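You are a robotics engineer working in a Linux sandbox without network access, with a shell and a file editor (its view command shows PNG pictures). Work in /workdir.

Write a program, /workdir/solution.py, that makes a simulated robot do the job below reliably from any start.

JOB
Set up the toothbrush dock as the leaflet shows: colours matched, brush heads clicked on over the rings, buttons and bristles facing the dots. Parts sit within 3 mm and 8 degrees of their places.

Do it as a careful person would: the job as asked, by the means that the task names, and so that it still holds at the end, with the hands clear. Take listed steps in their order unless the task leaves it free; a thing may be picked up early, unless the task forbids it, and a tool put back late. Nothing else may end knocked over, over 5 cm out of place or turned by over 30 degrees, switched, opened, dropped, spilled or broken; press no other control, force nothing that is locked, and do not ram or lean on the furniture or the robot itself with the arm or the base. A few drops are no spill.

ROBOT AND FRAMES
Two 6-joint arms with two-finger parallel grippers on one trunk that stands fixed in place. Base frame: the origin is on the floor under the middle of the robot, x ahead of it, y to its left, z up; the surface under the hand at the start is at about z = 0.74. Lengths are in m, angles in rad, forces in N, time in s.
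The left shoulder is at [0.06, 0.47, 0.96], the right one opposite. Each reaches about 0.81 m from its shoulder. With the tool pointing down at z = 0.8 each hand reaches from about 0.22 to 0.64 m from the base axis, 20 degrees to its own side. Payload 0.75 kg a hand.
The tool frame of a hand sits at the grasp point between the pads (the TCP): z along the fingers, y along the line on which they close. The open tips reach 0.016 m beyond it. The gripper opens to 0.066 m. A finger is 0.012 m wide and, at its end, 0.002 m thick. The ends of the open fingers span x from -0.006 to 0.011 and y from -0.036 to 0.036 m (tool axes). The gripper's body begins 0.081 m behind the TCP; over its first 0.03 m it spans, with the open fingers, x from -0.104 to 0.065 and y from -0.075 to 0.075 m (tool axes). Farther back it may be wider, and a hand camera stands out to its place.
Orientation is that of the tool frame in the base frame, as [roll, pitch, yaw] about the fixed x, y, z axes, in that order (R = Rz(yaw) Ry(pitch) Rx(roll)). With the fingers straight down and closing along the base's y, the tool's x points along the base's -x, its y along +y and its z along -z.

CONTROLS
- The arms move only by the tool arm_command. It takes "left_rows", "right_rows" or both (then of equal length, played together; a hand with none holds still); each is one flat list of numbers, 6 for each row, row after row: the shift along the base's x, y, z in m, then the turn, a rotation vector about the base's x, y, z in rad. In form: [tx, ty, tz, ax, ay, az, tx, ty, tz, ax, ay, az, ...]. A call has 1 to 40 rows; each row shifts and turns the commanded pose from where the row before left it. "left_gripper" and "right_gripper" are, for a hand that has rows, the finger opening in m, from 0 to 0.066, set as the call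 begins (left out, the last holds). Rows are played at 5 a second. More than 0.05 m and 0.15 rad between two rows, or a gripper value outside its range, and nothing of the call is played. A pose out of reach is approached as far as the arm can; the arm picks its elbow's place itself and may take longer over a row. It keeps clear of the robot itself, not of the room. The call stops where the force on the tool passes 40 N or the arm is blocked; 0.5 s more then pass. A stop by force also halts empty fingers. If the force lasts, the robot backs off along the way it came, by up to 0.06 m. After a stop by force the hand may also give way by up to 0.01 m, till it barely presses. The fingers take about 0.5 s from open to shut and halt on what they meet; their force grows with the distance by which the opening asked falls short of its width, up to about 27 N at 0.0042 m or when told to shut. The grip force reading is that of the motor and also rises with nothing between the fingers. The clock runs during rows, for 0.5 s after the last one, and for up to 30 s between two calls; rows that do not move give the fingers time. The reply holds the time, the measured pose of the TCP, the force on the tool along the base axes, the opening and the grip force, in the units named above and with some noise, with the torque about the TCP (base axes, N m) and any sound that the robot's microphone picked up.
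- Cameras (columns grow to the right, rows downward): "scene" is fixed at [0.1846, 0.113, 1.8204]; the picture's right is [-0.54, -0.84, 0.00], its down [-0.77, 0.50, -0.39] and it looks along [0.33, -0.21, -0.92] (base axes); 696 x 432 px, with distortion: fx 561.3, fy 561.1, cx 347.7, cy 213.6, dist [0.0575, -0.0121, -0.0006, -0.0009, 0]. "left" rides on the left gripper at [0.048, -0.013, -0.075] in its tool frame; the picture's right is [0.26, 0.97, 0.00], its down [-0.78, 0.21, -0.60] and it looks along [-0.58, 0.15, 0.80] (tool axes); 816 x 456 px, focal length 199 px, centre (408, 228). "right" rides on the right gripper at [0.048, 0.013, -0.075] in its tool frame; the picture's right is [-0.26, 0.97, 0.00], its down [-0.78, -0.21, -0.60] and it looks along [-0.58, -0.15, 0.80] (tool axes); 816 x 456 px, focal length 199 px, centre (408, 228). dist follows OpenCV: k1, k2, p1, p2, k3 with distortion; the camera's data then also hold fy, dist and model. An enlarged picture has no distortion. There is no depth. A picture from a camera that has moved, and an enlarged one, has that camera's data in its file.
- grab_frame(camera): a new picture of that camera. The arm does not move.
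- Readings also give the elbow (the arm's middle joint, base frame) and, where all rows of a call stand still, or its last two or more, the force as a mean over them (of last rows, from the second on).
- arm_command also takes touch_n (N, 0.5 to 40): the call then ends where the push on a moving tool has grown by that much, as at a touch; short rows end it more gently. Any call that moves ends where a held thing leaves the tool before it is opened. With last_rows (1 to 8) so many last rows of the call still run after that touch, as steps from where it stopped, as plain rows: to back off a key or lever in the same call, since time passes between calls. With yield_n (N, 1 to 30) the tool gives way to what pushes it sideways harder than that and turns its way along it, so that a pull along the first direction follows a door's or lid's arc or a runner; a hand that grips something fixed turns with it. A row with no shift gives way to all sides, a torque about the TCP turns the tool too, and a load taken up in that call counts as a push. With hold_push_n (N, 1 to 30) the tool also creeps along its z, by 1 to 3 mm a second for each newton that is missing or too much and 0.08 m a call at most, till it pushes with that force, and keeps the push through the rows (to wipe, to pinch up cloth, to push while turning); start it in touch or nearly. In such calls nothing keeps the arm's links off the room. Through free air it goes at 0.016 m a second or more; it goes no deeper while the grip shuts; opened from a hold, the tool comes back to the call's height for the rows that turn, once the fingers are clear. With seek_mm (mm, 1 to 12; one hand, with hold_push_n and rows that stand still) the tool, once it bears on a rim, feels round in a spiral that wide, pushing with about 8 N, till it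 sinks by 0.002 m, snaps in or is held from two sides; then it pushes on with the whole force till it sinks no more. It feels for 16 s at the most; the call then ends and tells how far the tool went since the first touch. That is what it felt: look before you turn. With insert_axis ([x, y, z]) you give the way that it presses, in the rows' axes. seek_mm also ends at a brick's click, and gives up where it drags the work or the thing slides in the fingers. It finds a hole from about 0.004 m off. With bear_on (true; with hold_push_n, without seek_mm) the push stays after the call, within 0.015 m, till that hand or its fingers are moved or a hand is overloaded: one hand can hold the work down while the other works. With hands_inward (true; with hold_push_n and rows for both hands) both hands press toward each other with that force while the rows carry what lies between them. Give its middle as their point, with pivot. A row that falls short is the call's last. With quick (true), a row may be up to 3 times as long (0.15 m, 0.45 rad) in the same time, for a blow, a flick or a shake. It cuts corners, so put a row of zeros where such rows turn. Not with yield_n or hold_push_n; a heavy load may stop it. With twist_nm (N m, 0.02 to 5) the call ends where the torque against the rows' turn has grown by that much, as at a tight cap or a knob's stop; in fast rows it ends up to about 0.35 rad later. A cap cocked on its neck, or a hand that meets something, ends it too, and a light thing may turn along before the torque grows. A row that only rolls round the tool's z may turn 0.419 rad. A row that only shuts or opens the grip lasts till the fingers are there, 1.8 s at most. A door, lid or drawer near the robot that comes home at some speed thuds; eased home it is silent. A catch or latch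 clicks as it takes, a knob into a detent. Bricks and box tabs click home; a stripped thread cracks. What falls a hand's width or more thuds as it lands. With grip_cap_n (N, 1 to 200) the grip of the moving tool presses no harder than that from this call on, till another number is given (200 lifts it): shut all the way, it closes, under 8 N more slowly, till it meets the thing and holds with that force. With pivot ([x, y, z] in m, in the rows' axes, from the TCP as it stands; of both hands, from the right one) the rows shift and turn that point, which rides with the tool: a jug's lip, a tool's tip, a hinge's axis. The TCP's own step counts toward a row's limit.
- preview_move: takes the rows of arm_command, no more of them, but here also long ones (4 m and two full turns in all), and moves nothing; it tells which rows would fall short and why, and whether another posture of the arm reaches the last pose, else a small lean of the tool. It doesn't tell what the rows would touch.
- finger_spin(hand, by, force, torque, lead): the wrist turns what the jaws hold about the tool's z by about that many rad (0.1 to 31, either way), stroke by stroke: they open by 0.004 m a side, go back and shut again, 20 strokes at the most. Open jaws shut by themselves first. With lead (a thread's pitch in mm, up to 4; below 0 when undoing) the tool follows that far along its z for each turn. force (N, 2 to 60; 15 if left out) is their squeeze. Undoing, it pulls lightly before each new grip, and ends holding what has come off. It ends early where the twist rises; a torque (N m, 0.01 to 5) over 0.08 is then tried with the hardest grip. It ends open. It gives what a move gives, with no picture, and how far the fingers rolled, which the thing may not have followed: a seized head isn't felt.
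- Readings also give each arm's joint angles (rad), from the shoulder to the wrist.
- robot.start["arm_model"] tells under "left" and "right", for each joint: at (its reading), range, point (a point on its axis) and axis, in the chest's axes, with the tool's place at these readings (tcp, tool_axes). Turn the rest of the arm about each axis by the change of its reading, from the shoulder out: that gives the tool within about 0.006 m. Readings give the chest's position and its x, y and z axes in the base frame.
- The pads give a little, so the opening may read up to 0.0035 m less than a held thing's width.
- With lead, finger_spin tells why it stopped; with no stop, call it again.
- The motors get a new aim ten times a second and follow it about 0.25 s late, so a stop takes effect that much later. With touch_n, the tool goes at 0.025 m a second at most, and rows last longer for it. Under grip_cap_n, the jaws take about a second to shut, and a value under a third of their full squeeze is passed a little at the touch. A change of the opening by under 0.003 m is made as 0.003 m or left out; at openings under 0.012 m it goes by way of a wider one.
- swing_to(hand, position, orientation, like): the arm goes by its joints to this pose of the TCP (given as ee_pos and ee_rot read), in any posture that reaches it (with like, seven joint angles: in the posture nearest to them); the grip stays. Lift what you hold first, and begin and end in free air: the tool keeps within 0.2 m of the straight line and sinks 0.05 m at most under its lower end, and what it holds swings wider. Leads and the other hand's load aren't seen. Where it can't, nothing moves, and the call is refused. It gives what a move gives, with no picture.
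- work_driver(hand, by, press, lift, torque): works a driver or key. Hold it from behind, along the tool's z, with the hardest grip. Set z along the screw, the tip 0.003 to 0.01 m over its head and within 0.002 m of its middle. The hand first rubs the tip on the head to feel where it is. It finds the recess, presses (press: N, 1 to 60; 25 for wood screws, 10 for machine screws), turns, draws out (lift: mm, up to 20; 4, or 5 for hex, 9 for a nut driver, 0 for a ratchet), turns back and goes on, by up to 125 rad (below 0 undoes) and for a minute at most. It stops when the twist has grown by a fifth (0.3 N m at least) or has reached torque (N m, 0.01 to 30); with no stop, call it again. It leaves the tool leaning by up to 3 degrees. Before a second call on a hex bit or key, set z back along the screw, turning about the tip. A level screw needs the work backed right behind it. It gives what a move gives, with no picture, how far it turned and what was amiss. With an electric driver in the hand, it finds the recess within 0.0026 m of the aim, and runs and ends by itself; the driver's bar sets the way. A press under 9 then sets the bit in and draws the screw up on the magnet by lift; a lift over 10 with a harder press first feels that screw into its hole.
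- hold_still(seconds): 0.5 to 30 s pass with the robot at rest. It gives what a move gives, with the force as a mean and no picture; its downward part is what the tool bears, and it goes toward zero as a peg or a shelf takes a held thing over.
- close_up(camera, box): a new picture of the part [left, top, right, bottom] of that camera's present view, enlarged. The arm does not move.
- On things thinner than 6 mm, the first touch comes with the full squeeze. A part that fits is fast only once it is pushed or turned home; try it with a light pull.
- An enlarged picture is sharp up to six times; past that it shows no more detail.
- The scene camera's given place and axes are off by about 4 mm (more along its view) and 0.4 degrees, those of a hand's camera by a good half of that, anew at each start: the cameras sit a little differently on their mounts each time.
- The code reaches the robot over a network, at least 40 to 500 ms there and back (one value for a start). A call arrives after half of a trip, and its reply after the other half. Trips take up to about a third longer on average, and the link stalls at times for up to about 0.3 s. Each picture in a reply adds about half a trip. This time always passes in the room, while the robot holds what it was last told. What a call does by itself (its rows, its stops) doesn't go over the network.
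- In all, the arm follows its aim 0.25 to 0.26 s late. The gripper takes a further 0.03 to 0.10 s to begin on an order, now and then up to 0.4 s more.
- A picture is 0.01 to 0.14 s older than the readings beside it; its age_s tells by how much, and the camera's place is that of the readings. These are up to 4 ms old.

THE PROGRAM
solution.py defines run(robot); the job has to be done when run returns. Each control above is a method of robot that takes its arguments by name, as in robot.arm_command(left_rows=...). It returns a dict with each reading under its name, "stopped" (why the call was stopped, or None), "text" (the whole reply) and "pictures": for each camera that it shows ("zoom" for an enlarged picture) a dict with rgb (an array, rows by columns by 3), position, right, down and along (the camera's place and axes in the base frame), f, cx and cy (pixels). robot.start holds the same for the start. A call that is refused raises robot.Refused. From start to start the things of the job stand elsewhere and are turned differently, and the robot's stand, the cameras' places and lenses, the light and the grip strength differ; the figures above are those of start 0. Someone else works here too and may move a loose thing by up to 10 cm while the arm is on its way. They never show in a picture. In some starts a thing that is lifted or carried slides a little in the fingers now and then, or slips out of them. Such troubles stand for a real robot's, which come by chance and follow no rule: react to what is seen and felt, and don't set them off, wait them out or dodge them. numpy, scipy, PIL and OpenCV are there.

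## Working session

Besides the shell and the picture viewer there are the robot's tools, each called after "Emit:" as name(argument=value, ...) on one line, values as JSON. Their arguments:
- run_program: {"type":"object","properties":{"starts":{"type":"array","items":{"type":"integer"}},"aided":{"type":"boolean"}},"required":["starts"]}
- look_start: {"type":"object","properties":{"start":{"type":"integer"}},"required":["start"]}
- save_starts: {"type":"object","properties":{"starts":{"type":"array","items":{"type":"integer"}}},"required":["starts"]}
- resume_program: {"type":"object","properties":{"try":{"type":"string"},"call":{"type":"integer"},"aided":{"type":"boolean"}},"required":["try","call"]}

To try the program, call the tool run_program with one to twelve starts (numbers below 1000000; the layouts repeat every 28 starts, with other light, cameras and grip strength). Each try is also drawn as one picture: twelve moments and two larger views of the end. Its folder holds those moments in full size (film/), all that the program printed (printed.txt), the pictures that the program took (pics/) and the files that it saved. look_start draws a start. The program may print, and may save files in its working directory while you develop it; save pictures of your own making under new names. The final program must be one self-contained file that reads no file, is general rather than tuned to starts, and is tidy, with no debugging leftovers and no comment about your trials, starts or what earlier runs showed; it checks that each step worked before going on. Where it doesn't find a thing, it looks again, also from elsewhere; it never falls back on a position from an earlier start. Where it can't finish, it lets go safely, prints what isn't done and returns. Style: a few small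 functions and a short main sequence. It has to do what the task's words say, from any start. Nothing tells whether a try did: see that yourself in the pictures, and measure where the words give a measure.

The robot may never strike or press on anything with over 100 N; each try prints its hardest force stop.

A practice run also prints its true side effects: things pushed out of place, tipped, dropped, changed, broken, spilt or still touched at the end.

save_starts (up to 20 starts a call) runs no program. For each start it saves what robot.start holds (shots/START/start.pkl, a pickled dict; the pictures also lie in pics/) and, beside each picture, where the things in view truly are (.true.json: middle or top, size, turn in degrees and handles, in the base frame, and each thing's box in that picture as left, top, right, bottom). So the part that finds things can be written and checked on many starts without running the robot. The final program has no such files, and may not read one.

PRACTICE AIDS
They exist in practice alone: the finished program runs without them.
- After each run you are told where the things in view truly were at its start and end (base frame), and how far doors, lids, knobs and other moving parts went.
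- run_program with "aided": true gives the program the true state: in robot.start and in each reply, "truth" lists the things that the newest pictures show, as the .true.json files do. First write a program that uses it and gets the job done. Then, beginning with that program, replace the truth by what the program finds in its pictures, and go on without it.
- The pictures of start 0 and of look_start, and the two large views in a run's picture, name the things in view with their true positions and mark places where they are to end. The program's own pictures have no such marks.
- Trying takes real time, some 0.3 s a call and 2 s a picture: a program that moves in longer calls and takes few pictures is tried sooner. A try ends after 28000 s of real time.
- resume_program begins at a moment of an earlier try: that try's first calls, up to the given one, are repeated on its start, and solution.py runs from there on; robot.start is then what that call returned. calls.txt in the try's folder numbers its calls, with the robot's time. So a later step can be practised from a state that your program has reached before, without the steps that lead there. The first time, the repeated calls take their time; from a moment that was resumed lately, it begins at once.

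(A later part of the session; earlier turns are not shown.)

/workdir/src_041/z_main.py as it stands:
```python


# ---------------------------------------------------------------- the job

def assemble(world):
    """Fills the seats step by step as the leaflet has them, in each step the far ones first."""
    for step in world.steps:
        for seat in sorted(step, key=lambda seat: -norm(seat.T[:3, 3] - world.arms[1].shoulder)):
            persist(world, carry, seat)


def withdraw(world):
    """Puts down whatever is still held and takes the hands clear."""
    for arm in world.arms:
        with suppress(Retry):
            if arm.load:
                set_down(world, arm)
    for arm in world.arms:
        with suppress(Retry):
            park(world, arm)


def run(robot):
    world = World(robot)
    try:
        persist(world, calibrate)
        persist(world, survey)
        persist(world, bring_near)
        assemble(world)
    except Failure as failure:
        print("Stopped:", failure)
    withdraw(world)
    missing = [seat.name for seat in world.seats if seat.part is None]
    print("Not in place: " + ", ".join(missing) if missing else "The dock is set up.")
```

```bash
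cd /workdir && sed -n '1,/calibrate/p' runs/049_start152/out.txt | cut -c1-140 | awk 'NR<24 || !/ no /' | head -90
```

```text
mount left 0.9852941176470589 [ 1.2  1.2 -1.9  2.1  0.6 -2.5]
mount right 0.9848484848484849 [ 0.6 -1.6 -0.2 -2.8  0.3  2.5]
  t001 c6 dock OK 781/851/560 col 0.90 z1.8 at [556.1 -95.  743.2] yaw 49 tilt 1 lead 711 TRUE [-1.7 -2.9 -2.7] dyaw -0.3 tilt 0
  t002 c9 dock OK 744/826/560 col 0.88 z2.0 at [557.5 -95.7 742.3] yaw 49 tilt 1 lead 662 TRUE [-3.  -2.3 -1.8] dyaw -0.3 tilt 0
calib miss 0.1922646316803167
  t003 c12 dock OK 756/811/560 col 0.71 z1.9 at [547.9 -97.  739.9] yaw 49 tilt 0 lead 701 TRUE [ 6.  -1.   0.6] dyaw 0.0 tilt 0
calib miss 0.5191628515798382
  t004 c15 dock OK 817/889/560 col 0.90 z2.3 at [547.1 -97.1 739.9] yaw 49 tilt 0 lead 745 TRUE [ 6.9 -0.8  0.6] dyaw -0.4 tilt 0
calib miss 0.7847928604659977
  t005 c18 dock OK 850/933/560 col 0.90 z2.3 at [549.1 -96.2 739.7] yaw 49 tilt 0 lead 767 TRUE [ 5.  -1.8  0.8] dyaw -0.4 tilt 0
calib miss 0.6254740718020041
  t006 c21 dock OK 826/928/560 col 0.87 z2.2 at [548.7 -95.1 740.1] yaw 49 tilt 0 lead 724 TRUE [ 5.3 -2.9  0.4] dyaw -0.5 tilt 0
calib miss 0.750538148117047
  t007 c24 dock OK 728/814/560 col 0.82 z1.9 at [548.1 -95.9 740. ] yaw 49 tilt 0 lead 642 TRUE [ 5.9 -2.   0.5] dyaw -0.4 tilt 0
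calib miss 0.722885951087986
  t008 c28 dock no 30/474/560 col 0.16 z2.6 at [ 357.4 -207.8  749.6] yaw 138 tilt 8 lead -414 TRUE [194.1 110.9  -8.9] dyaw -89.4 tilt 0
  t009 c29 dock no 12/236/560 col 0.16 z2.1 at [ 349.1 -186.5  741.9] yaw 66 tilt 0 lead -212 TRUE [204.9  88.4  -1.4] dyaw -17.1 tilt 0
  t010 c32 dock no 38/539/560 col 0.26 z2.0 at [596.8 190.2 761.6] yaw 159 tilt 5 lead -463 TRUE [ -44.6 -288.7  -21. ] dyaw -109.8 tilt 0
  t011 c33 dock no 32/598/560 col 0.22 z2.4 at [557.3 183.8 753.2] yaw 107 tilt 3 lead -534 TRUE [  -2.6 -281.   -12.7] dyaw -58.5 tilt 0
  t012 c36 dock no 47/511/560 col 0.21 z2.5 at [636.4 233.  747.9] yaw 57 tilt 4 lead -417 TRUE [ -83.2 -332.4   -7.4] dyaw -7.5 tilt 0
  t013 c37 dock no 22/506/560 col 0.32 z2.4 at [539.7 138.8 740.1] yaw 146 tilt 5 lead -462 TRUE [  16.1 -237.     0.5] dyaw -96.8 tilt 0
  t014 c40 dock no 10/118/560 col 0.15 z3.6 at [723.  248.3 743.1] yaw 43 tilt 1 lead -98 TRUE [-168.7 -346.6   -2.6] dyaw 6.2 tilt 0
  t015 c41 dock no 10/164/560 col 0.13 z3.1 at [682.2 235.7 736.4] yaw 56 tilt 2 lead -144 TRUE [-128.3 -333.1    4.1] dyaw -7.3 tilt 0
mount left 0.9774436090225563 [ 0.   0.1  0.   0.8 -0.1 -0.8]
mount right 1.0 [-0.  -0.  -0.  -0.9  0.3 -0.4]
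  t020 c55 dock OK 719/799/560 col 0.87 z2.0 at [548.  -95.4 739.7] yaw 49 tilt 0 lead 639 TRUE [ 6.  -2.6  0.8] dyaw -0.4 tilt 0
calib miss 0.22489271988412884
  t021 c58 dock OK 744/802/560 col 0.69 z2.0 at [547.6 -97.4 740.1] yaw 49 tilt 0 lead 686 TRUE [ 6.3 -0.7  0.4] dyaw -0.1 tilt 0
calib miss 0.6621271392025019
  t022 c61 dock OK 818/890/560 col 0.90 z2.3 at [547.2 -97.2 740.1] yaw 50 tilt 0 lead 746 TRUE [ 6.8 -0.8  0.4] dyaw -0.6 tilt 0
calib miss 0.8261073654543986
  t023 c64 dock OK 851/933/560 col 0.90 z2.2 at [548.8 -96.5 739.7] yaw 50 tilt 0 lead 769 TRUE [ 5.2 -1.6  0.8] dyaw -0.5 tilt 0
calib miss 0.8277541021822419
  t024 c67 dock OK 821/930/560 col 0.88 z2.2 at [548.2 -95.4 740.1] yaw 50 tilt 0 lead 712 TRUE [ 5.8 -2.6  0.4] dyaw -0.6 tilt 0
calib miss 0.7623951857814919
  t025 c70 dock OK 726/812/560 col 0.82 z1.9 at [547.4 -95.8 740. ] yaw 50 tilt 0 lead 640 TRUE [ 6.6 -2.2  0.5] dyaw -0.5 tilt 0
calib miss 0.8177060977536387
mount left 0.9849624060150376 [-0.   0.   0.  -0.1  0.  -0.1]
mount right 1.0 [ 0.  -0.  -0.  -0.4  0.2 -0.3]
  t038 c101 dock OK 737/823/560 col 0.87 z2.0 at [548.2 -95.5 739.8] yaw 50 tilt 0 lead 651 TRUE [ 5.8 -2.5  0.7] dyaw -0.6 tilt 0
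calib miss 0.2246717359094541
  t039 c104 dock OK 743/804/560 col 0.70 z1.9 at [547.2 -97.5 739.9] yaw 49 tilt 0 lead 682 TRUE [ 6.7 -0.5  0.6] dyaw -0.1 tilt 0
calib miss 0.6822004450279527
  t040 c107 dock OK 819/891/560 col 0.90 z2.3 at [546.7 -97.2 739.8] yaw 50 tilt 0 lead 747 TRUE [ 7.3 -0.8  0.7] dyaw -0.6 tilt 0
calib miss 0.9911264648622138
  t041 c110 dock OK 850/932/560 col 0.90 z2.2 at [549.2 -96.1 739.5] yaw 50 tilt 0 lead 768 TRUE [ 4.9 -1.9  1. ] dyaw -0.6 tilt 0
calib miss 1.0161561987349053
  t042 c113 dock OK 817/928/560 col 0.87 z2.2 at [548.  -95.  739.9] yaw 50 tilt 0 lead 706 TRUE [ 6.  -3.1  0.6] dyaw -0.7 tilt 0
calib miss 0.9959093693607719
  t043 c116 dock OK 706/812/560 col 0.81 z1.9 at [547.6 -95.9 739.8] yaw 50 tilt 0 lead 600 TRUE [ 6.4 -2.1  0.7] dyaw -0.6 tilt 0
calib miss 1.0453297268375987
mount left 0.9849624060150376 [ 0.   0.   0.  -0.  -0.1 -0.2]
mount right 1.0 [ 0.  -0.  -0.  -0.2  0.1 -0.2]
  t056 c147 dock OK 726/809/560 col 0.87 z2.0 at [548.  -95.7 739.9] yaw 50 tilt 0 lead 643 TRUE [ 6.  -2.3  0.6] dyaw -0.6 tilt 0
calib miss 0.2235042941223231
  t057 c150 dock OK 756/805/560 col 0.70 z1.9 at [547.3 -97.6 739.9] yaw 49 tilt 0 lead 707 TRUE [ 6.6 -0.4  0.6] dyaw -0.1 tilt 0
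calib miss 0.5503109202808344
  t058 c153 dock OK 820/891/560 col 0.90 z2.3 at [546.9 -97.2 739.7] yaw 50 tilt 0 lead 749 TRUE [ 7.2 -0.8  0.8] dyaw -0.6 tilt 0
calib miss 0.7183097345274999
  t059 c156 dock OK 854/936/560 col 0.90 z2.2 at [549.3 -96.4 739.8] yaw 50 tilt 0 lead 772 TRUE [ 4.8 -1.7  0.7] dyaw -0.6 tilt 0
calib miss 0.929237372397651
  t060 c159 dock OK 835/930/560 col 0.87 z2.2 at [548.5 -95.2 740. ] yaw 50 tilt 0 lead 740 TRUE [ 5.6 -2.8  0.5] dyaw -0.7 tilt 0
calib miss 0.9314635625645589
  t061 c162 dock OK 709/808/560 col 0.81 z1.9 at [547.5 -95.9 739.9] yaw 50 tilt 0 lead 610 TRUE [ 6.4 -2.1  0.6] dyaw -0.6 tilt 0
calib miss 1.0132096231988945
mount left 0.9925373134328358 [-0.1  0.  -0.  -1.1  1.7 -0.3]
mount right 1.0 [ 0.  -0.   0.  -0.1  0.1 -0.1]
  t074 c193 dock OK 738/814/560 col 0.87 z2.0 at [548.1 -95.7 739.8] yaw 50 tilt 0 lead 662 TRUE [ 6.  -2.3  0.7] dyaw -0.6 tilt 0
calib miss 0.21912806376689353
  t075 c196 dock OK 742/802/560 col 0.70 z2.0 at [547.5 -97.5 739.8] yaw 49 tilt 0 lead 682 TRUE [ 6.4 -0.5  0.7] dyaw -0.1 tilt 0
calib miss 0.5834681234326352
  t076 c199 dock OK 807/891/560 col 0.90 z2.3 at [546.9 -97.  740.1] yaw 50 tilt 0 lead 723 TRUE [ 7.1 -1.   0.4] dyaw -0.7 tilt 0
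calib miss 0.7160559978414144
  t077 c202 dock OK 841/937/560 col 0.90 z2.2 at [549.  -96.4 739.9] yaw 50 tilt 0 lead 745 TRUE [ 5.1 -1.7  0.6] dyaw -0.7 tilt 0
calib miss 0.9452818398429181
  t078 c205 dock OK 845/929/560 col 0.87 z2.2 at [548.1 -94.8 739.8] yaw 50 tilt 0 lead 761 TRUE [ 5.9 -3.2  0.7] dyaw -0.8 tilt 0
calib miss 0.8913489747518742
  t079 c208 dock OK 697/801/560 col 0.81 z1.9 at [547.  -95.8 740. ] yaw 50 tilt 0 lead 593 TRUE [ 6.9 -2.2  0.5] dyaw -0.7 tilt 0
calib miss 0.9998951522885405
mount left 0.9776119402985075 [ 0.1 -0.1 -0.1 -0.3  0.1 -0.2]
mount right 0.9925373134328358 [-0.   0.   0.  -0.1  0.  -0.1]
  t092 c239 dock OK 726/803/560 col 0.87 z2.0 at [548.  -95.6 739.8] yaw 50 tilt 0 lead 649 TRUE [ 6.  -2.4  0.7] dyaw -0.7 tilt 0
calib miss 0.24135833597282996
  t093 c242 dock OK 739/804/560 col 0.70 z1.9 at [547.2 -97.5 740.3] yaw 49 tilt 0 lead 674 TRUE [ 6.7 -0.5  0.2] dyaw -0.1 tilt 0
calib miss 0.7923177087294392
  t094 c245 dock OK 814/891/560 col 0.90 z2.3 at [546.9 -97.2 740.1] yaw 50 tilt 0 lead 737 TRUE [ 7.1 -0.8  0.4] dyaw -0.6 tilt 0
calib miss 1.0759651622104784
  t095 c248 dock OK 838/932/560 col 0.90 z2.2 at [549.5 -96.4 740. ] yaw 50 tilt 0 lead 744 TRUE [ 4.6 -1.7  0.5] dyaw -0.6 tilt 0
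calib miss 1.1468616862868406
  t096 c251 dock OK 829/928/560 col 0.87 z2.2 at [548.3 -95.1 740.2] yaw 50 tilt 0 lead 730 TRUE [ 5.8 -3.   0.3] dyaw -0.7 tilt 0
```

```bash
cd /workdir && sed -n '714,750p;826,866p' runs/049_start152/out.txt | cut -c1-140
```

```text
  h 4.7 [  1.1   1.9  11.1   2.7   6.7 -10.3] [2.7, 1.4, 5.5]
  t354 c960 head 0.86 [-0.  -0.1  0.  -3.9  1.9  1.6] z1.3 TRUE [ 7.3 -3.2  1.4] dyaw -1.2 tilt 2
  t355 c961 blue handle 0.69 [  0.7  -0.2  -1.  -11.4  -1.8  -4.5] z2.1 TRUE [ 6.2 -2.4  2.6] dyaw 0.6 tilt 0
attempt 2 head [ 0.1 -0.2 11.1 15.9 11.6 -7.9]
turn 30 prom 24 top 36
  t356 c962 head no 0/0/0 col 0.48 z3.6 at [545.5 -90.  904.4] yaw 79 tilt 1 lead 0 TRUE [ 6.6 -2.8  0.6] dyaw -31.2 tilt 2
Trying again: the head has turned in the fingers
  > 2.3 blue brush head
turn 2 prom 21 top 34
  t357 c964 head no 0/0/0 col 0.47 z3.6 at [545.2 -90.1 903.5] yaw 81 tilt 1 lead 0 TRUE [ 6.8 -3.8  1.5] dyaw -33.1 tilt 2
line up [ -0.1  -0.2  10.1  24.7  15.3 549.6]
turn -22 prom 27 top 37
  t358 c966 head no 0/0/0 col 0.27 z3.6 at [545.4 -89.5 903.3] yaw 28 tilt 1 lead 0 TRUE [ 6.  -4.1  0.7] dyaw -11.0 tilt 2
Trying again: the head has turned in the fingers
  > 2.5 blue brush head
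turn -12 prom 18 top 33
  t359 c968 head no 0/0/0 col 0.35 z3.6 at [545.  -89.1 903.7] yaw 16 tilt 1 lead 0 TRUE [ 5.4 -4.5  1.3] dyaw 1.0 tilt 2
Trying again: the head has turned in the fingers
  > 2.9 blue brush head
turn 2 prom 22 top 37
  t360 c970 head no 0/0/0 col 0.28 z3.6 at [544.5 -89.2 904. ] yaw 18 tilt 1 lead 0 TRUE [ 5.9 -4.4  1. ] dyaw -1.0 tilt 2
line up [  -0.9    0.7   10.7   14.2    4.3 -551.9]
turn 2 prom 38 top 45
  t361 c972 head no 0/0/0 col 0.31 z3.6 at [544.8 -89.4 903.7] yaw 52 tilt 1 lead 0 TRUE [ 7.3 -3.3  1.3] dyaw -3.7 tilt 2
line up [-0.5  0.5 10.3 19.2 11.8 36.2]
  F 10 [ 2.1  0.4  6.   5.7 -5.6  7.5] [6.7, 4.5, 10.4]
  F 13 [ 0.8  0.2  5.8  2.4 -2.4 -1.6] [7.1, 4.1, 12.9]
  F 16 [-0.  -0.1  5.2  1.2  0.  -1.7] [-0.7, 0.4, 10.8]
  F 19 [-0.4 -0.3  4.7  0.  -0.4  1.9] [-1.1, -0.2, 13.5]
  F 22 [-0.6 -0.9  2.6 -6.   1.1 -0.6] [0.5, 0.8, 13.2]
  F 25 [-0.7 -0.9  2.5 -6.7 -0.5 -1.6] [1.0, 1.8, 15.7]
  !! c979 right ['heard: snap'] None
  F 28 [-1.1 -1.   0.8 -5.5  1.9  3.8] [-1.3, -0.9, 15.4]
  t362 c983 blue handle 0.67 [-1.2  0.   0.8  4.2  6.1  2.5] z2.6 TRUE [ 7.  -2.1  1.9] dyaw 2.2 tilt 0
  t363 c984 head 0.87 [ 0.3  0.7  0.3 -3.7 -4.4 -0. ] z2.7 TRUE [ 7.3 -4.8  0.5] dyaw -3.6 tilt 1
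turn -2 prom 44 top 52
  t364 c985 head no 0/0/0 col 0.73 z5.7 at [545.3 -89.7 894.5] yaw 48 tilt 1 lead 0 TRUE [ 7.3 -4.8  0.5] dyaw -1.6 tilt 1
attempt 0 head [  0.7  -0.1   5.   24.7 -42.7   3.9]
turn -0 prom 4 top 22
  t395 c1061 head no 0/0/0 col 0.00 z3.2 at [ 492.2 -156.1  900.6] yaw 50 tilt 1 lead 0 TRUE [ 7.2 -3.2  0.4] dyaw 10.1 tilt 2
line up [  0.6  -0.1   5.   24.6 -42.7   4. ]
  F 10 [-2.3 -0.6  4.9  5.9 -3.6 -5.4] [-5.8, -4.5, 1.7]
  F 13 [-1.4  0.1  5.   5.9 -3.6 -5.4] [-5.2, -4.6, 4.3]
  F 16 [-0.5  0.1  5.1  1.   0.5  2.4] [-4.8, -3.5, 7.5]
  F 19 [-0.4 -0.2  4.9 -1.7  3.1  1.7] [-5.2, -3.2, 11.4]
  F 22 [-0.3 -0.4  4.5 -1.7  3.1  1.7] [-2.2, -1.9, 13.1]
  F 25 [-0.2 -0.4  4.1 -1.8  3.  -2.3] [-2.1, -1.6, 15.7]
  F 28 [ 0.3 -0.2  3.7  1.1  2.5 -1.7] [0.3, -1.0, 18.6]
  F 31 [ 0.6  0.1  3.5  3.2  2.1 -1.2] [0.8, 1.3, 20.8]
  !! c1070 right ['heard: snap'] None
  F 34 [-1.2 -1.6 -0.7 -3.   7.3 -0.9] [-3.7, -2.7, 18.3]
  t396 c1074 teal handle 0.47 [-0.5  0.8  0.6 20.4 -7.9 -1.5] z3.7 TRUE [ 4.4 -2.8 -0.2] dyaw 0.4 tilt 0
  t397 c1075 head 0.56 [-1.1  0.6 -1.7 -6.3 -0.   0.1] z2.8 TRUE [ 6.1 -3.4  0.5] dyaw 9.4 tilt 2
turn 10 prom 21 top 23
  t398 c1076 head no 0/0/0 col -0.03 z5.2 at [ 488.9 -157.4  894.5] yaw 60 tilt 1 lead 0 TRUE [ 6.1 -3.4  0.5] dyaw -0.6 tilt 2
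placed head teal brush head 0.56 [ -1.1   0.6  -1.7  -2.   -1.5 174.6]
Trying again: the head does not sit right
>> teal brush head right 4.5 teal brush head [ 0.7  0.7 21.6] lean 15
  t399 c1078 head 0.69 [-2.   1.  -1.   4.2  4.3 -2.9] z4.3 TRUE [ 8.  -4.3  1.6] dyaw -0.5 tilt 2
  t400 c1080 head 0.68 [ 0.2 -0.2 -0.3 -8.   0.2 -1.8] z2.9 TRUE [ 7.8 -4.4  1.8] dyaw -0.3 tilt 2
  t401 c1082 head 0.73 [ 0.2 -1.5  0.4 -6.5  4.4  0.4] z2.5 TRUE [ 7.5 -3.2  1.4] dyaw -0.4 tilt 2
  t402 c1084 head 0.74 [ 0.2 -0.3  0.9 10.1 -2.4 -5.3] z1.9 TRUE [ 7.4 -2.5  0.5] dyaw -0.1 tilt 2
pick miss [0.9 1.2 0.8]
pick miss [ 0.  -0.1  1.5]
pick miss [ 0.2 -0.5 -1. ]
width 12.5 14.0
  t403 c1088 head 0.87 [-0.1  1.8  1.8  8.3 -8.6  5.9] z1.4 TRUE [ 7.5 -2.8  0.4] dyaw -0.5 tilt 1
  > 2.0 teal brush head
turn 0 prom 50 top 60
  t404 c1089 head no 0/0/0 col 0.48 z3.3 at [ 487.  -157.5  897.1] yaw 59 tilt 2 lead 0 TRUE [ 7.  -2.9 -0.1] dyaw -0.5 tilt 1
line up [ -3.    0.4   0.9   6.8  -3.9 171.9]
turn 2 prom 51 top 56
  t405 c1091 head no 0/0/0 col 0.43 z3.3 at [ 485.7 -158.1  895.2] yaw 52 tilt 1 lead 0 TRUE [ 7.4 -3.4  0.8] dyaw -2.1 tilt 1
line up [-4.3 -0.2 -0.9  2.  -2.3 43.8]
  t406 c1095 teal handle 0.45 [ -0.1  -2.2   6.1  -4.5 -17.4  -2.7] z3.5 TRUE [ 5.8 -0.9 -6.3] dyaw -2.5 tilt 0
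  t407 c1096 head 0.40 [ 0.8 -3.6  3.4 -3.4 13.9  0.3] z2.7 TRUE [  6.7   2.3 -10.7] dyaw 1.4 tilt 2
turn 0 prom 18 top -1
  t408 c1097 head no 0/0/0 col 0.54 z4.6 at [ 488.4 -163.1  905.8] yaw 50 tilt 1 lead 0 TRUE [  6.7   2.3 -10.7] dyaw 1.4 tilt 2
```

```bash
cd /workdir && ls && wc -l src/*.py
```

```text
__pycache__
build.py
bun.py
bundle.py
dev.py
dockobs.pkl
drv.py
errdata.pkl
fake.py
final.py
g.sh
kin.py
mont.py
o1.txt
o2.txt
off.py
old
p1.py
p1.txt
p1b.txt
p2.txt
p2b.txt
patch.py
pics
plan_new.txt
plan_old.txt
runs
s.sh
shots
solution.py
src
src_041
src_043
start0
t_askew.py
t_b.py
t_body.py
t_body2.py
t_c.py
t_cock.py
t_col.py
t_dock.py
t_dr.py
t_dr2.py
t_err.py
t_err2.py
t_ex.py
t_ex2.py
t_f.py
t_f2.py
t_f3.py
t_f4.py
t_face.py
t_face2.py
t_fr.py
t_fr2.py
t_fr3.py
t_g.py
t_gl.py
t_gl2.py
t_h.py
t_hb.py
t_hv.py
t_k.py
t_lay.py
t_mount.py
t_mount2.py
t_mv.py
t_neck.py
t_p1.py
t_p2.py
t_parts.py
t_plan.py
t_plan2.py
t_plan3.py
t_prop.py
t_q.py
t_rel.py
t_rg.py
t_rim.py
t_rim2.py
t_ring64.py
t_roll.py
t_roll2.py
t_roll3.py
t_route.py
t_snap.py
t_tim.py
t_tim2.py
t_tim3.py
t_tim4.py
t_tim5.py
t_top.py
t_tray.py
t_tray2.py
t_v.py
t_y.py
timviews.pkl
truth.py
v
vis0.py
x0.py
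xa.py
xb.py
xc.py
   73 src/a_geom.py
  138 src/b_shape.py
  234 src/c_parts.py
  195 src/d_view.py
  179 src/e_arm.py
   85 src/f_world.py
  207 src/g_plan.py
   96 src/h_move.py
  264 src/i_find.py
  376 src/j_work.py
   77 src/k_dock.py
   47 src/z_main.py
 1971 total
```

```bash
cd /workdir && sed -n '1,/calibrate/p' runs/049_start152/out.txt | cut -c1-200 | head -80; cat src/z_main.py
```

```text
mount left 0.9852941176470589 [ 1.2  1.2 -1.9  2.1  0.6 -2.5]
mount right 0.9848484848484849 [ 0.6 -1.6 -0.2 -2.8  0.3  2.5]
  t001 c6 dock OK 781/851/560 col 0.90 z1.8 at [556.1 -95.  743.2] yaw 49 tilt 1 lead 711 TRUE [-1.7 -2.9 -2.7] dyaw -0.3 tilt 0
  t002 c9 dock OK 744/826/560 col 0.88 z2.0 at [557.5 -95.7 742.3] yaw 49 tilt 1 lead 662 TRUE [-3.  -2.3 -1.8] dyaw -0.3 tilt 0
calib miss 0.1922646316803167
  t003 c12 dock OK 756/811/560 col 0.71 z1.9 at [547.9 -97.  739.9] yaw 49 tilt 0 lead 701 TRUE [ 6.  -1.   0.6] dyaw 0.0 tilt 0
calib miss 0.5191628515798382
  t004 c15 dock OK 817/889/560 col 0.90 z2.3 at [547.1 -97.1 739.9] yaw 49 tilt 0 lead 745 TRUE [ 6.9 -0.8  0.6] dyaw -0.4 tilt 0
calib miss 0.7847928604659977
  t005 c18 dock OK 850/933/560 col 0.90 z2.3 at [549.1 -96.2 739.7] yaw 49 tilt 0 lead 767 TRUE [ 5.  -1.8  0.8] dyaw -0.4 tilt 0
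calib miss 0.6254740718020041
  t006 c21 dock OK 826/928/560 col 0.87 z2.2 at [548.7 -95.1 740.1] yaw 49 tilt 0 lead 724 TRUE [ 5.3 -2.9  0.4] dyaw -0.5 tilt 0
calib miss 0.750538148117047
  t007 c24 dock OK 728/814/560 col 0.82 z1.9 at [548.1 -95.9 740. ] yaw 49 tilt 0 lead 642 TRUE [ 5.9 -2.   0.5] dyaw -0.4 tilt 0
calib miss 0.722885951087986
  t008 c28 dock no 30/474/560 col 0.16 z2.6 at [ 357.4 -207.8  749.6] yaw 138 tilt 8 lead -414 TRUE [194.1 110.9  -8.9] dyaw -89.4 tilt 0
  t009 c29 dock no 12/236/560 col 0.16 z2.1 at [ 349.1 -186.5  741.9] yaw 66 tilt 0 lead -212 TRUE [204.9  88.4  -1.4] dyaw -17.1 tilt 0
  t010 c32 dock no 38/539/560 col 0.26 z2.0 at [596.8 190.2 761.6] yaw 159 tilt 5 lead -463 TRUE [ -44.6 -288.7  -21. ] dyaw -109.8 tilt 0
  t011 c33 dock no 32/598/560 col 0.22 z2.4 at [557.3 183.8 753.2] yaw 107 tilt 3 lead -534 TRUE [  -2.6 -281.   -12.7] dyaw -58.5 tilt 0
  t012 c36 dock no 47/511/560 col 0.21 z2.5 at [636.4 233.  747.9] yaw 57 tilt 4 lead -417 TRUE [ -83.2 -332.4   -7.4] dyaw -7.5 tilt 0
  t013 c37 dock no 22/506/560 col 0.32 z2.4 at [539.7 138.8 740.1] yaw 146 tilt 5 lead -462 TRUE [  16.1 -237.     0.5] dyaw -96.8 tilt 0
  t014 c40 dock no 10/118/560 col 0.15 z3.6 at [723.  248.3 743.1] yaw 43 tilt 1 lead -98 TRUE [-168.7 -346.6   -2.6] dyaw 6.2 tilt 0
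  t015 c41 dock no 10/164/560 col 0.13 z3.1 at [682.2 235.7 736.4] yaw 56 tilt 2 lead -144 TRUE [-128.3 -333.1    4.1] dyaw -7.3 tilt 0
  t016 c44 dock no 56/584/560 col 0.40 z2.3 at [579.8 197.6 736.1] yaw 106 tilt 3 lead -472 TRUE [ -25.1 -294.9    4.5] dyaw -56.7 tilt 0
  t017 c45 dock no 39/651/560 col 0.24 z2.4 at [634.1 208.  723.9] yaw 131 tilt 4 lead -573 TRUE [ -78.8 -306.4   16.6] dyaw -82.0 tilt 0
  t018 c48 dock no 38/667/560 col 0.21 z2.1 at [580.8 181.1 722.6] yaw 163 tilt 12 lead -591 TRUE [ -27.9 -275.2   18.3] dyaw -114.1 tilt 0
  t019 c49 dock no 36/519/560 col 0.03 z2.2 at [531.1 142.3 737.7] yaw 154 tilt 9 lead -447 TRUE [  19.8 -240.8    3. ] dyaw -104.9 tilt 0
mount left 0.9774436090225563 [ 0.   0.1  0.   0.8 -0.1 -0.8]
mount right 1.0 [-0.  -0.  -0.  -0.9  0.3 -0.4]
  t020 c55 dock OK 719/799/560 col 0.87 z2.0 at [548.  -95.4 739.7] yaw 49 tilt 0 lead 639 TRUE [ 6.  -2.6  0.8] dyaw -0.4 tilt 0
calib miss 0.22489271988412884
  t021 c58 dock OK 744/802/560 col 0.69 z2.0 at [547.6 -97.4 740.1] yaw 49 tilt 0 lead 686 TRUE [ 6.3 -0.7  0.4] dyaw -0.1 tilt 0
calib miss 0.6621271392025019
  t022 c61 dock OK 818/890/560 col 0.90 z2.3 at [547.2 -97.2 740.1] yaw 50 tilt 0 lead 746 TRUE [ 6.8 -0.8  0.4] dyaw -0.6 tilt 0
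calib miss 0.8261073654543986
  t023 c64 dock OK 851/933/560 col 0.90 z2.2 at [548.8 -96.5 739.7] yaw 50 tilt 0 lead 769 TRUE [ 5.2 -1.6  0.8] dyaw -0.5 tilt 0
calib miss 0.8277541021822419
  t024 c67 dock OK 821/930/560 col 0.88 z2.2 at [548.2 -95.4 740.1] yaw 50 tilt 0 lead 712 TRUE [ 5.8 -2.6  0.4] dyaw -0.6 tilt 0
calib miss 0.7623951857814919
  t025 c70 dock OK 726/812/560 col 0.82 z1.9 at [547.4 -95.8 740. ] yaw 50 tilt 0 lead 640 TRUE [ 6.6 -2.2  0.5] dyaw -0.5 tilt 0
calib miss 0.8177060977536387
  t026 c74 dock no 14/227/560 col 0.17 z2.1 at [ 347.7 -196.1  732.3] yaw 67 tilt 5 lead -199 TRUE [207.2  99.8   8.3] dyaw -18.3 tilt 0
  t027 c75 dock no 44/652/560 col 0.17 z2.0 at [ 387.6 -220.3  735. ] yaw -151 tilt 7 lead -564 TRUE [164.8 124.    5.7] dyaw -160.0 tilt 0
  t028 c78 dock no 44/543/560 col 0.28 z2.0 at [608.7 201.1 751. ] yaw 156 tilt 3 lead -455 TRUE [ -55.6 -300.   -10.5] dyaw -107.3 tilt 0
  t029 c79 dock no 47/601/560 col 0.32 z2.4 at [555.9 181.5 756.7] yaw 107 tilt 3 lead -507 TRUE [  -0.9 -279.2  -16.1] dyaw -58.3 tilt 0
  t030 c82 dock no 49/490/560 col 0.21 z2.5 at [634.2 234.3 752.2] yaw 56 tilt 3 lead -392 TRUE [ -81.1 -332.9  -11.6] dyaw -7.5 tilt 0
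  t031 c83 dock no 28/486/560 col 0.12 z2.4 at [513.7 132.6 766.7] yaw 150 tilt 4 lead -430 TRUE [  39.1 -229.6  -26.1] dyaw -100.9 tilt 0
  t032 c86 dock no 8/177/560 col 0.15 z3.5 at [722.  250.3 741.3] yaw 49 tilt 3 lead -161 TRUE [-166.9 -348.2   -0.8] dyaw 0.4 tilt 0
  t033 c87 dock no 18/735/560 col 0.13 z2.2 at [677.1 132.8 725.2] yaw -120 tilt 3 lead -699 TRUE [-122.4 -229.7   15.3] dyaw 169.4 tilt 0
  t034 c90 dock no 49/540/560 col 0.40 z2.3 at [570.4 195.4 747.4] yaw 101 tilt 10 lead -442 TRUE [ -18.4 -296.2   -6.6] dyaw -52.4 tilt 0
  t035 c91 dock no 40/629/560 col 0.30 z2.4 at [601.  189.6 746.5] yaw 139 tilt 4 lead -549 TRUE [ -46.6 -286.4   -5.9] dyaw -89.6 tilt 0
  t036 c94 dock no 40/632/560 col 0.27 z2.1 at [554.9 152.9 739.5] yaw 166 tilt 9 lead -552 TRUE [  -0.2 -247.9    1.2] dyaw -116.9 tilt 0
  t037 c95 dock no 36/545/560 col 0.26 z2.2 at [517.1 104.5 766.5] yaw 166 tilt 7 lead -473 TRUE [  36.2 -204.7  -25.8] dyaw -117.2 tilt 0
mount left 0.9849624060150376 [-0.   0.   0.  -0.1  0.  -0.1]
mount right 1.0 [ 0.  -0.  -0.  -0.4  0.2 -0.3]
  t038 c101 dock OK 737/823/560 col 0.87 z2.0 at [548.2 -95.5 739.8] yaw 50 tilt 0 lead 651 TRUE [ 5.8 -2.5  0.7] dyaw -0.6 tilt 0
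calib miss 0.2246717359094541
  t039 c104 dock OK 743/804/560 col 0.70 z1.9 at [547.2 -97.5 739.9] yaw 49 tilt 0 lead 682 TRUE [ 6.7 -0.5  0.6] dyaw -0.1 tilt 0
calib miss 0.6822004450279527
  t040 c107 dock OK 819/891/560 col 0.90 z2.3 at [546.7 -97.2 739.8] yaw 50 tilt 0 lead 747 TRUE [ 7.3 -0.8  0.7] dyaw -0.6 tilt 0
calib miss 0.9911264648622138
  t041 c110 dock OK 850/932/560 col 0.90 z2.2 at [549.2 -96.1 739.5] yaw 50 tilt 0 lead 768 TRUE [ 4.9 -1.9  1. ] dyaw -0.6 tilt 0
calib miss 1.0161561987349053
  t042 c113 dock OK 817/928/560 col 0.87 z2.2 at [548.  -95.  739.9] yaw 50 tilt 0 lead 706 TRUE [ 6.  -3.1  0.6] dyaw -0.7 tilt 0
calib miss 0.9959093693607719
  t043 c116 dock OK 706/812/560 col 0.81 z1.9 at [547.6 -95.9 739.8] yaw 50 tilt 0 lead 600 TRUE [ 6.4 -2.1  0.7] dyaw -0.6 tilt 0
calib miss 1.0453297268375987
  t044 c120 dock no 18/477/560 col 0.10 z2.2 at [578.9 177.5 738.5] yaw 172 tilt 7 lead -441 TRUE [ -24.  -273.2    2.1] dyaw -123.5 tilt 0
  t045 c121 dock no 23/362/560 col 0.14 z2.5 at [563.5 185.5 736.2] yaw 83 tilt 6 lead -316 TRUE [  -8.9 -285.7    4.4] dyaw -34.4 tilt 0
  t046 c124 dock no 48/597/560 col 0.28 z2.0 at [611.6 204.1 748.4] yaw 155 tilt 2 lead -501 TRUE [ -58.2 -302.5   -7.9] dyaw -106.2 tilt 0
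  t047 c125 dock no 33/559/560 col 0.27 z2.3 at [561.3 186.  751.4] yaw 110 tilt 3 lead -493 TRUE [  -8.4 -284.   -10.8] dyaw -61.2 tilt 0
  t048 c128 dock no 35/493/560 col 0.12 z2.6 at [659.3 251.5 743.4] yaw 73 tilt 4 lead -423 TRUE [-105.1 -348.    -2.8] dyaw -23.8 tilt 0
  t049 c129 dock no 28/521/560 col 0.28 z2.4 at [533.3 140.8 745.6] yaw 148 tilt 5 lead -465 TRUE [  20.1 -237.1   -5. ] dyaw -99.2 tilt 0
  t050 c132 dock no 11/121/560 col 0.14 z3.2 at [690.2 235.1 735.7] yaw 51 tilt 3 lead -99 TRUE [-135.3 -333.2    4.8] dyaw -1.7 tilt 0
  t051 c133 dock no 7/142/560 col 0.14 z3.7 at [724.1 249.6 740.7] yaw 44 tilt 2 lead -128 TRUE [-170.6 -347.3   -0.1] dyaw 5.0 tilt 0
  t052 c136 dock no 57/603/560 col 0.42 z2.3 at [568.2 194.4 754.6] yaw 92 tilt 2 lead -489 TRUE [ -14.3 -293.   -14.1] dyaw -43.2 tilt 0
  t053 c137 dock no 40/601/560 col 0.30 z2.4 at [596.5 189.9 747.6] yaw 132 tilt 4 lead -521 TRUE [ -41.2 -288.7   -7. ] dyaw -82.5 tilt 0
  t054 c140 dock no 38/676/560 col 0.19 z2.1 at [579.2 177.6 725.6] yaw 166 tilt 14 lead -600 TRUE [ -27.1 -271.2   15.4] dyaw -117.0 tilt 0
  t055 c141 dock no 32/562/560 col 0.22 z2.2 at [545.1 152.6 727. ] yaw 149 tilt 1 lead -498 TRUE [   9.1 -250.2   13.5] dyaw -99.6 tilt 0
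mount left 0.9849624060150376 [ 0.   0.   0.  -0.  -0.1 -0.2]


# ---------------------------------------------------------------- the job

def effort(world, seats):
    """What it would cost to fill these seats in this order."""
    now, total = {part: part.T for seat in seats for part in seat.parts}, 0
    for seat in seats:
        move = plan(world, seat, [part for part in seat.parts if part.carrier is None])
        move.part.put(seat.T, seat.base)
        total += move.cost
    for part, T in now.items():
        part.put(T)
    return total


def assemble(world):
    """Fills the seats step by step as the leaflet has them, in each step working from the far end toward one of the arms."""
    for step in world.steps:
        orders = [sorted(step, key=lambda seat: -norm(seat.T[:3, 3] - arm.shoulder)) for arm in world.arms[::-1]]
        for seat in orders[0] if orders[0] == orders[1] else min(orders, key=lambda order: effort(world, order)):
            persist(world, carry, seat)


def withdraw(world):
    """Puts down whatever is still held and takes the hands clear."""
    for arm in world.arms:
        with suppress(Retry):
            if arm.load:
                set_down(world, arm)
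    for arm in world.arms:
        with suppress(Retry):
            park(world, arm)


def run(robot):
    world = World(robot)
    try:
        persist(world, calibrate)
        persist(world, survey)
        persist(world, bring_near)
        assemble(world)
    except Failure as failure:
        print("Stopped:", failure)
    withdraw(world)
    missing = [seat.name for seat in world.seats if seat.part is None]
    print("Not in place: " + ", ".join(missing) if missing else "The dock is set up.")
```

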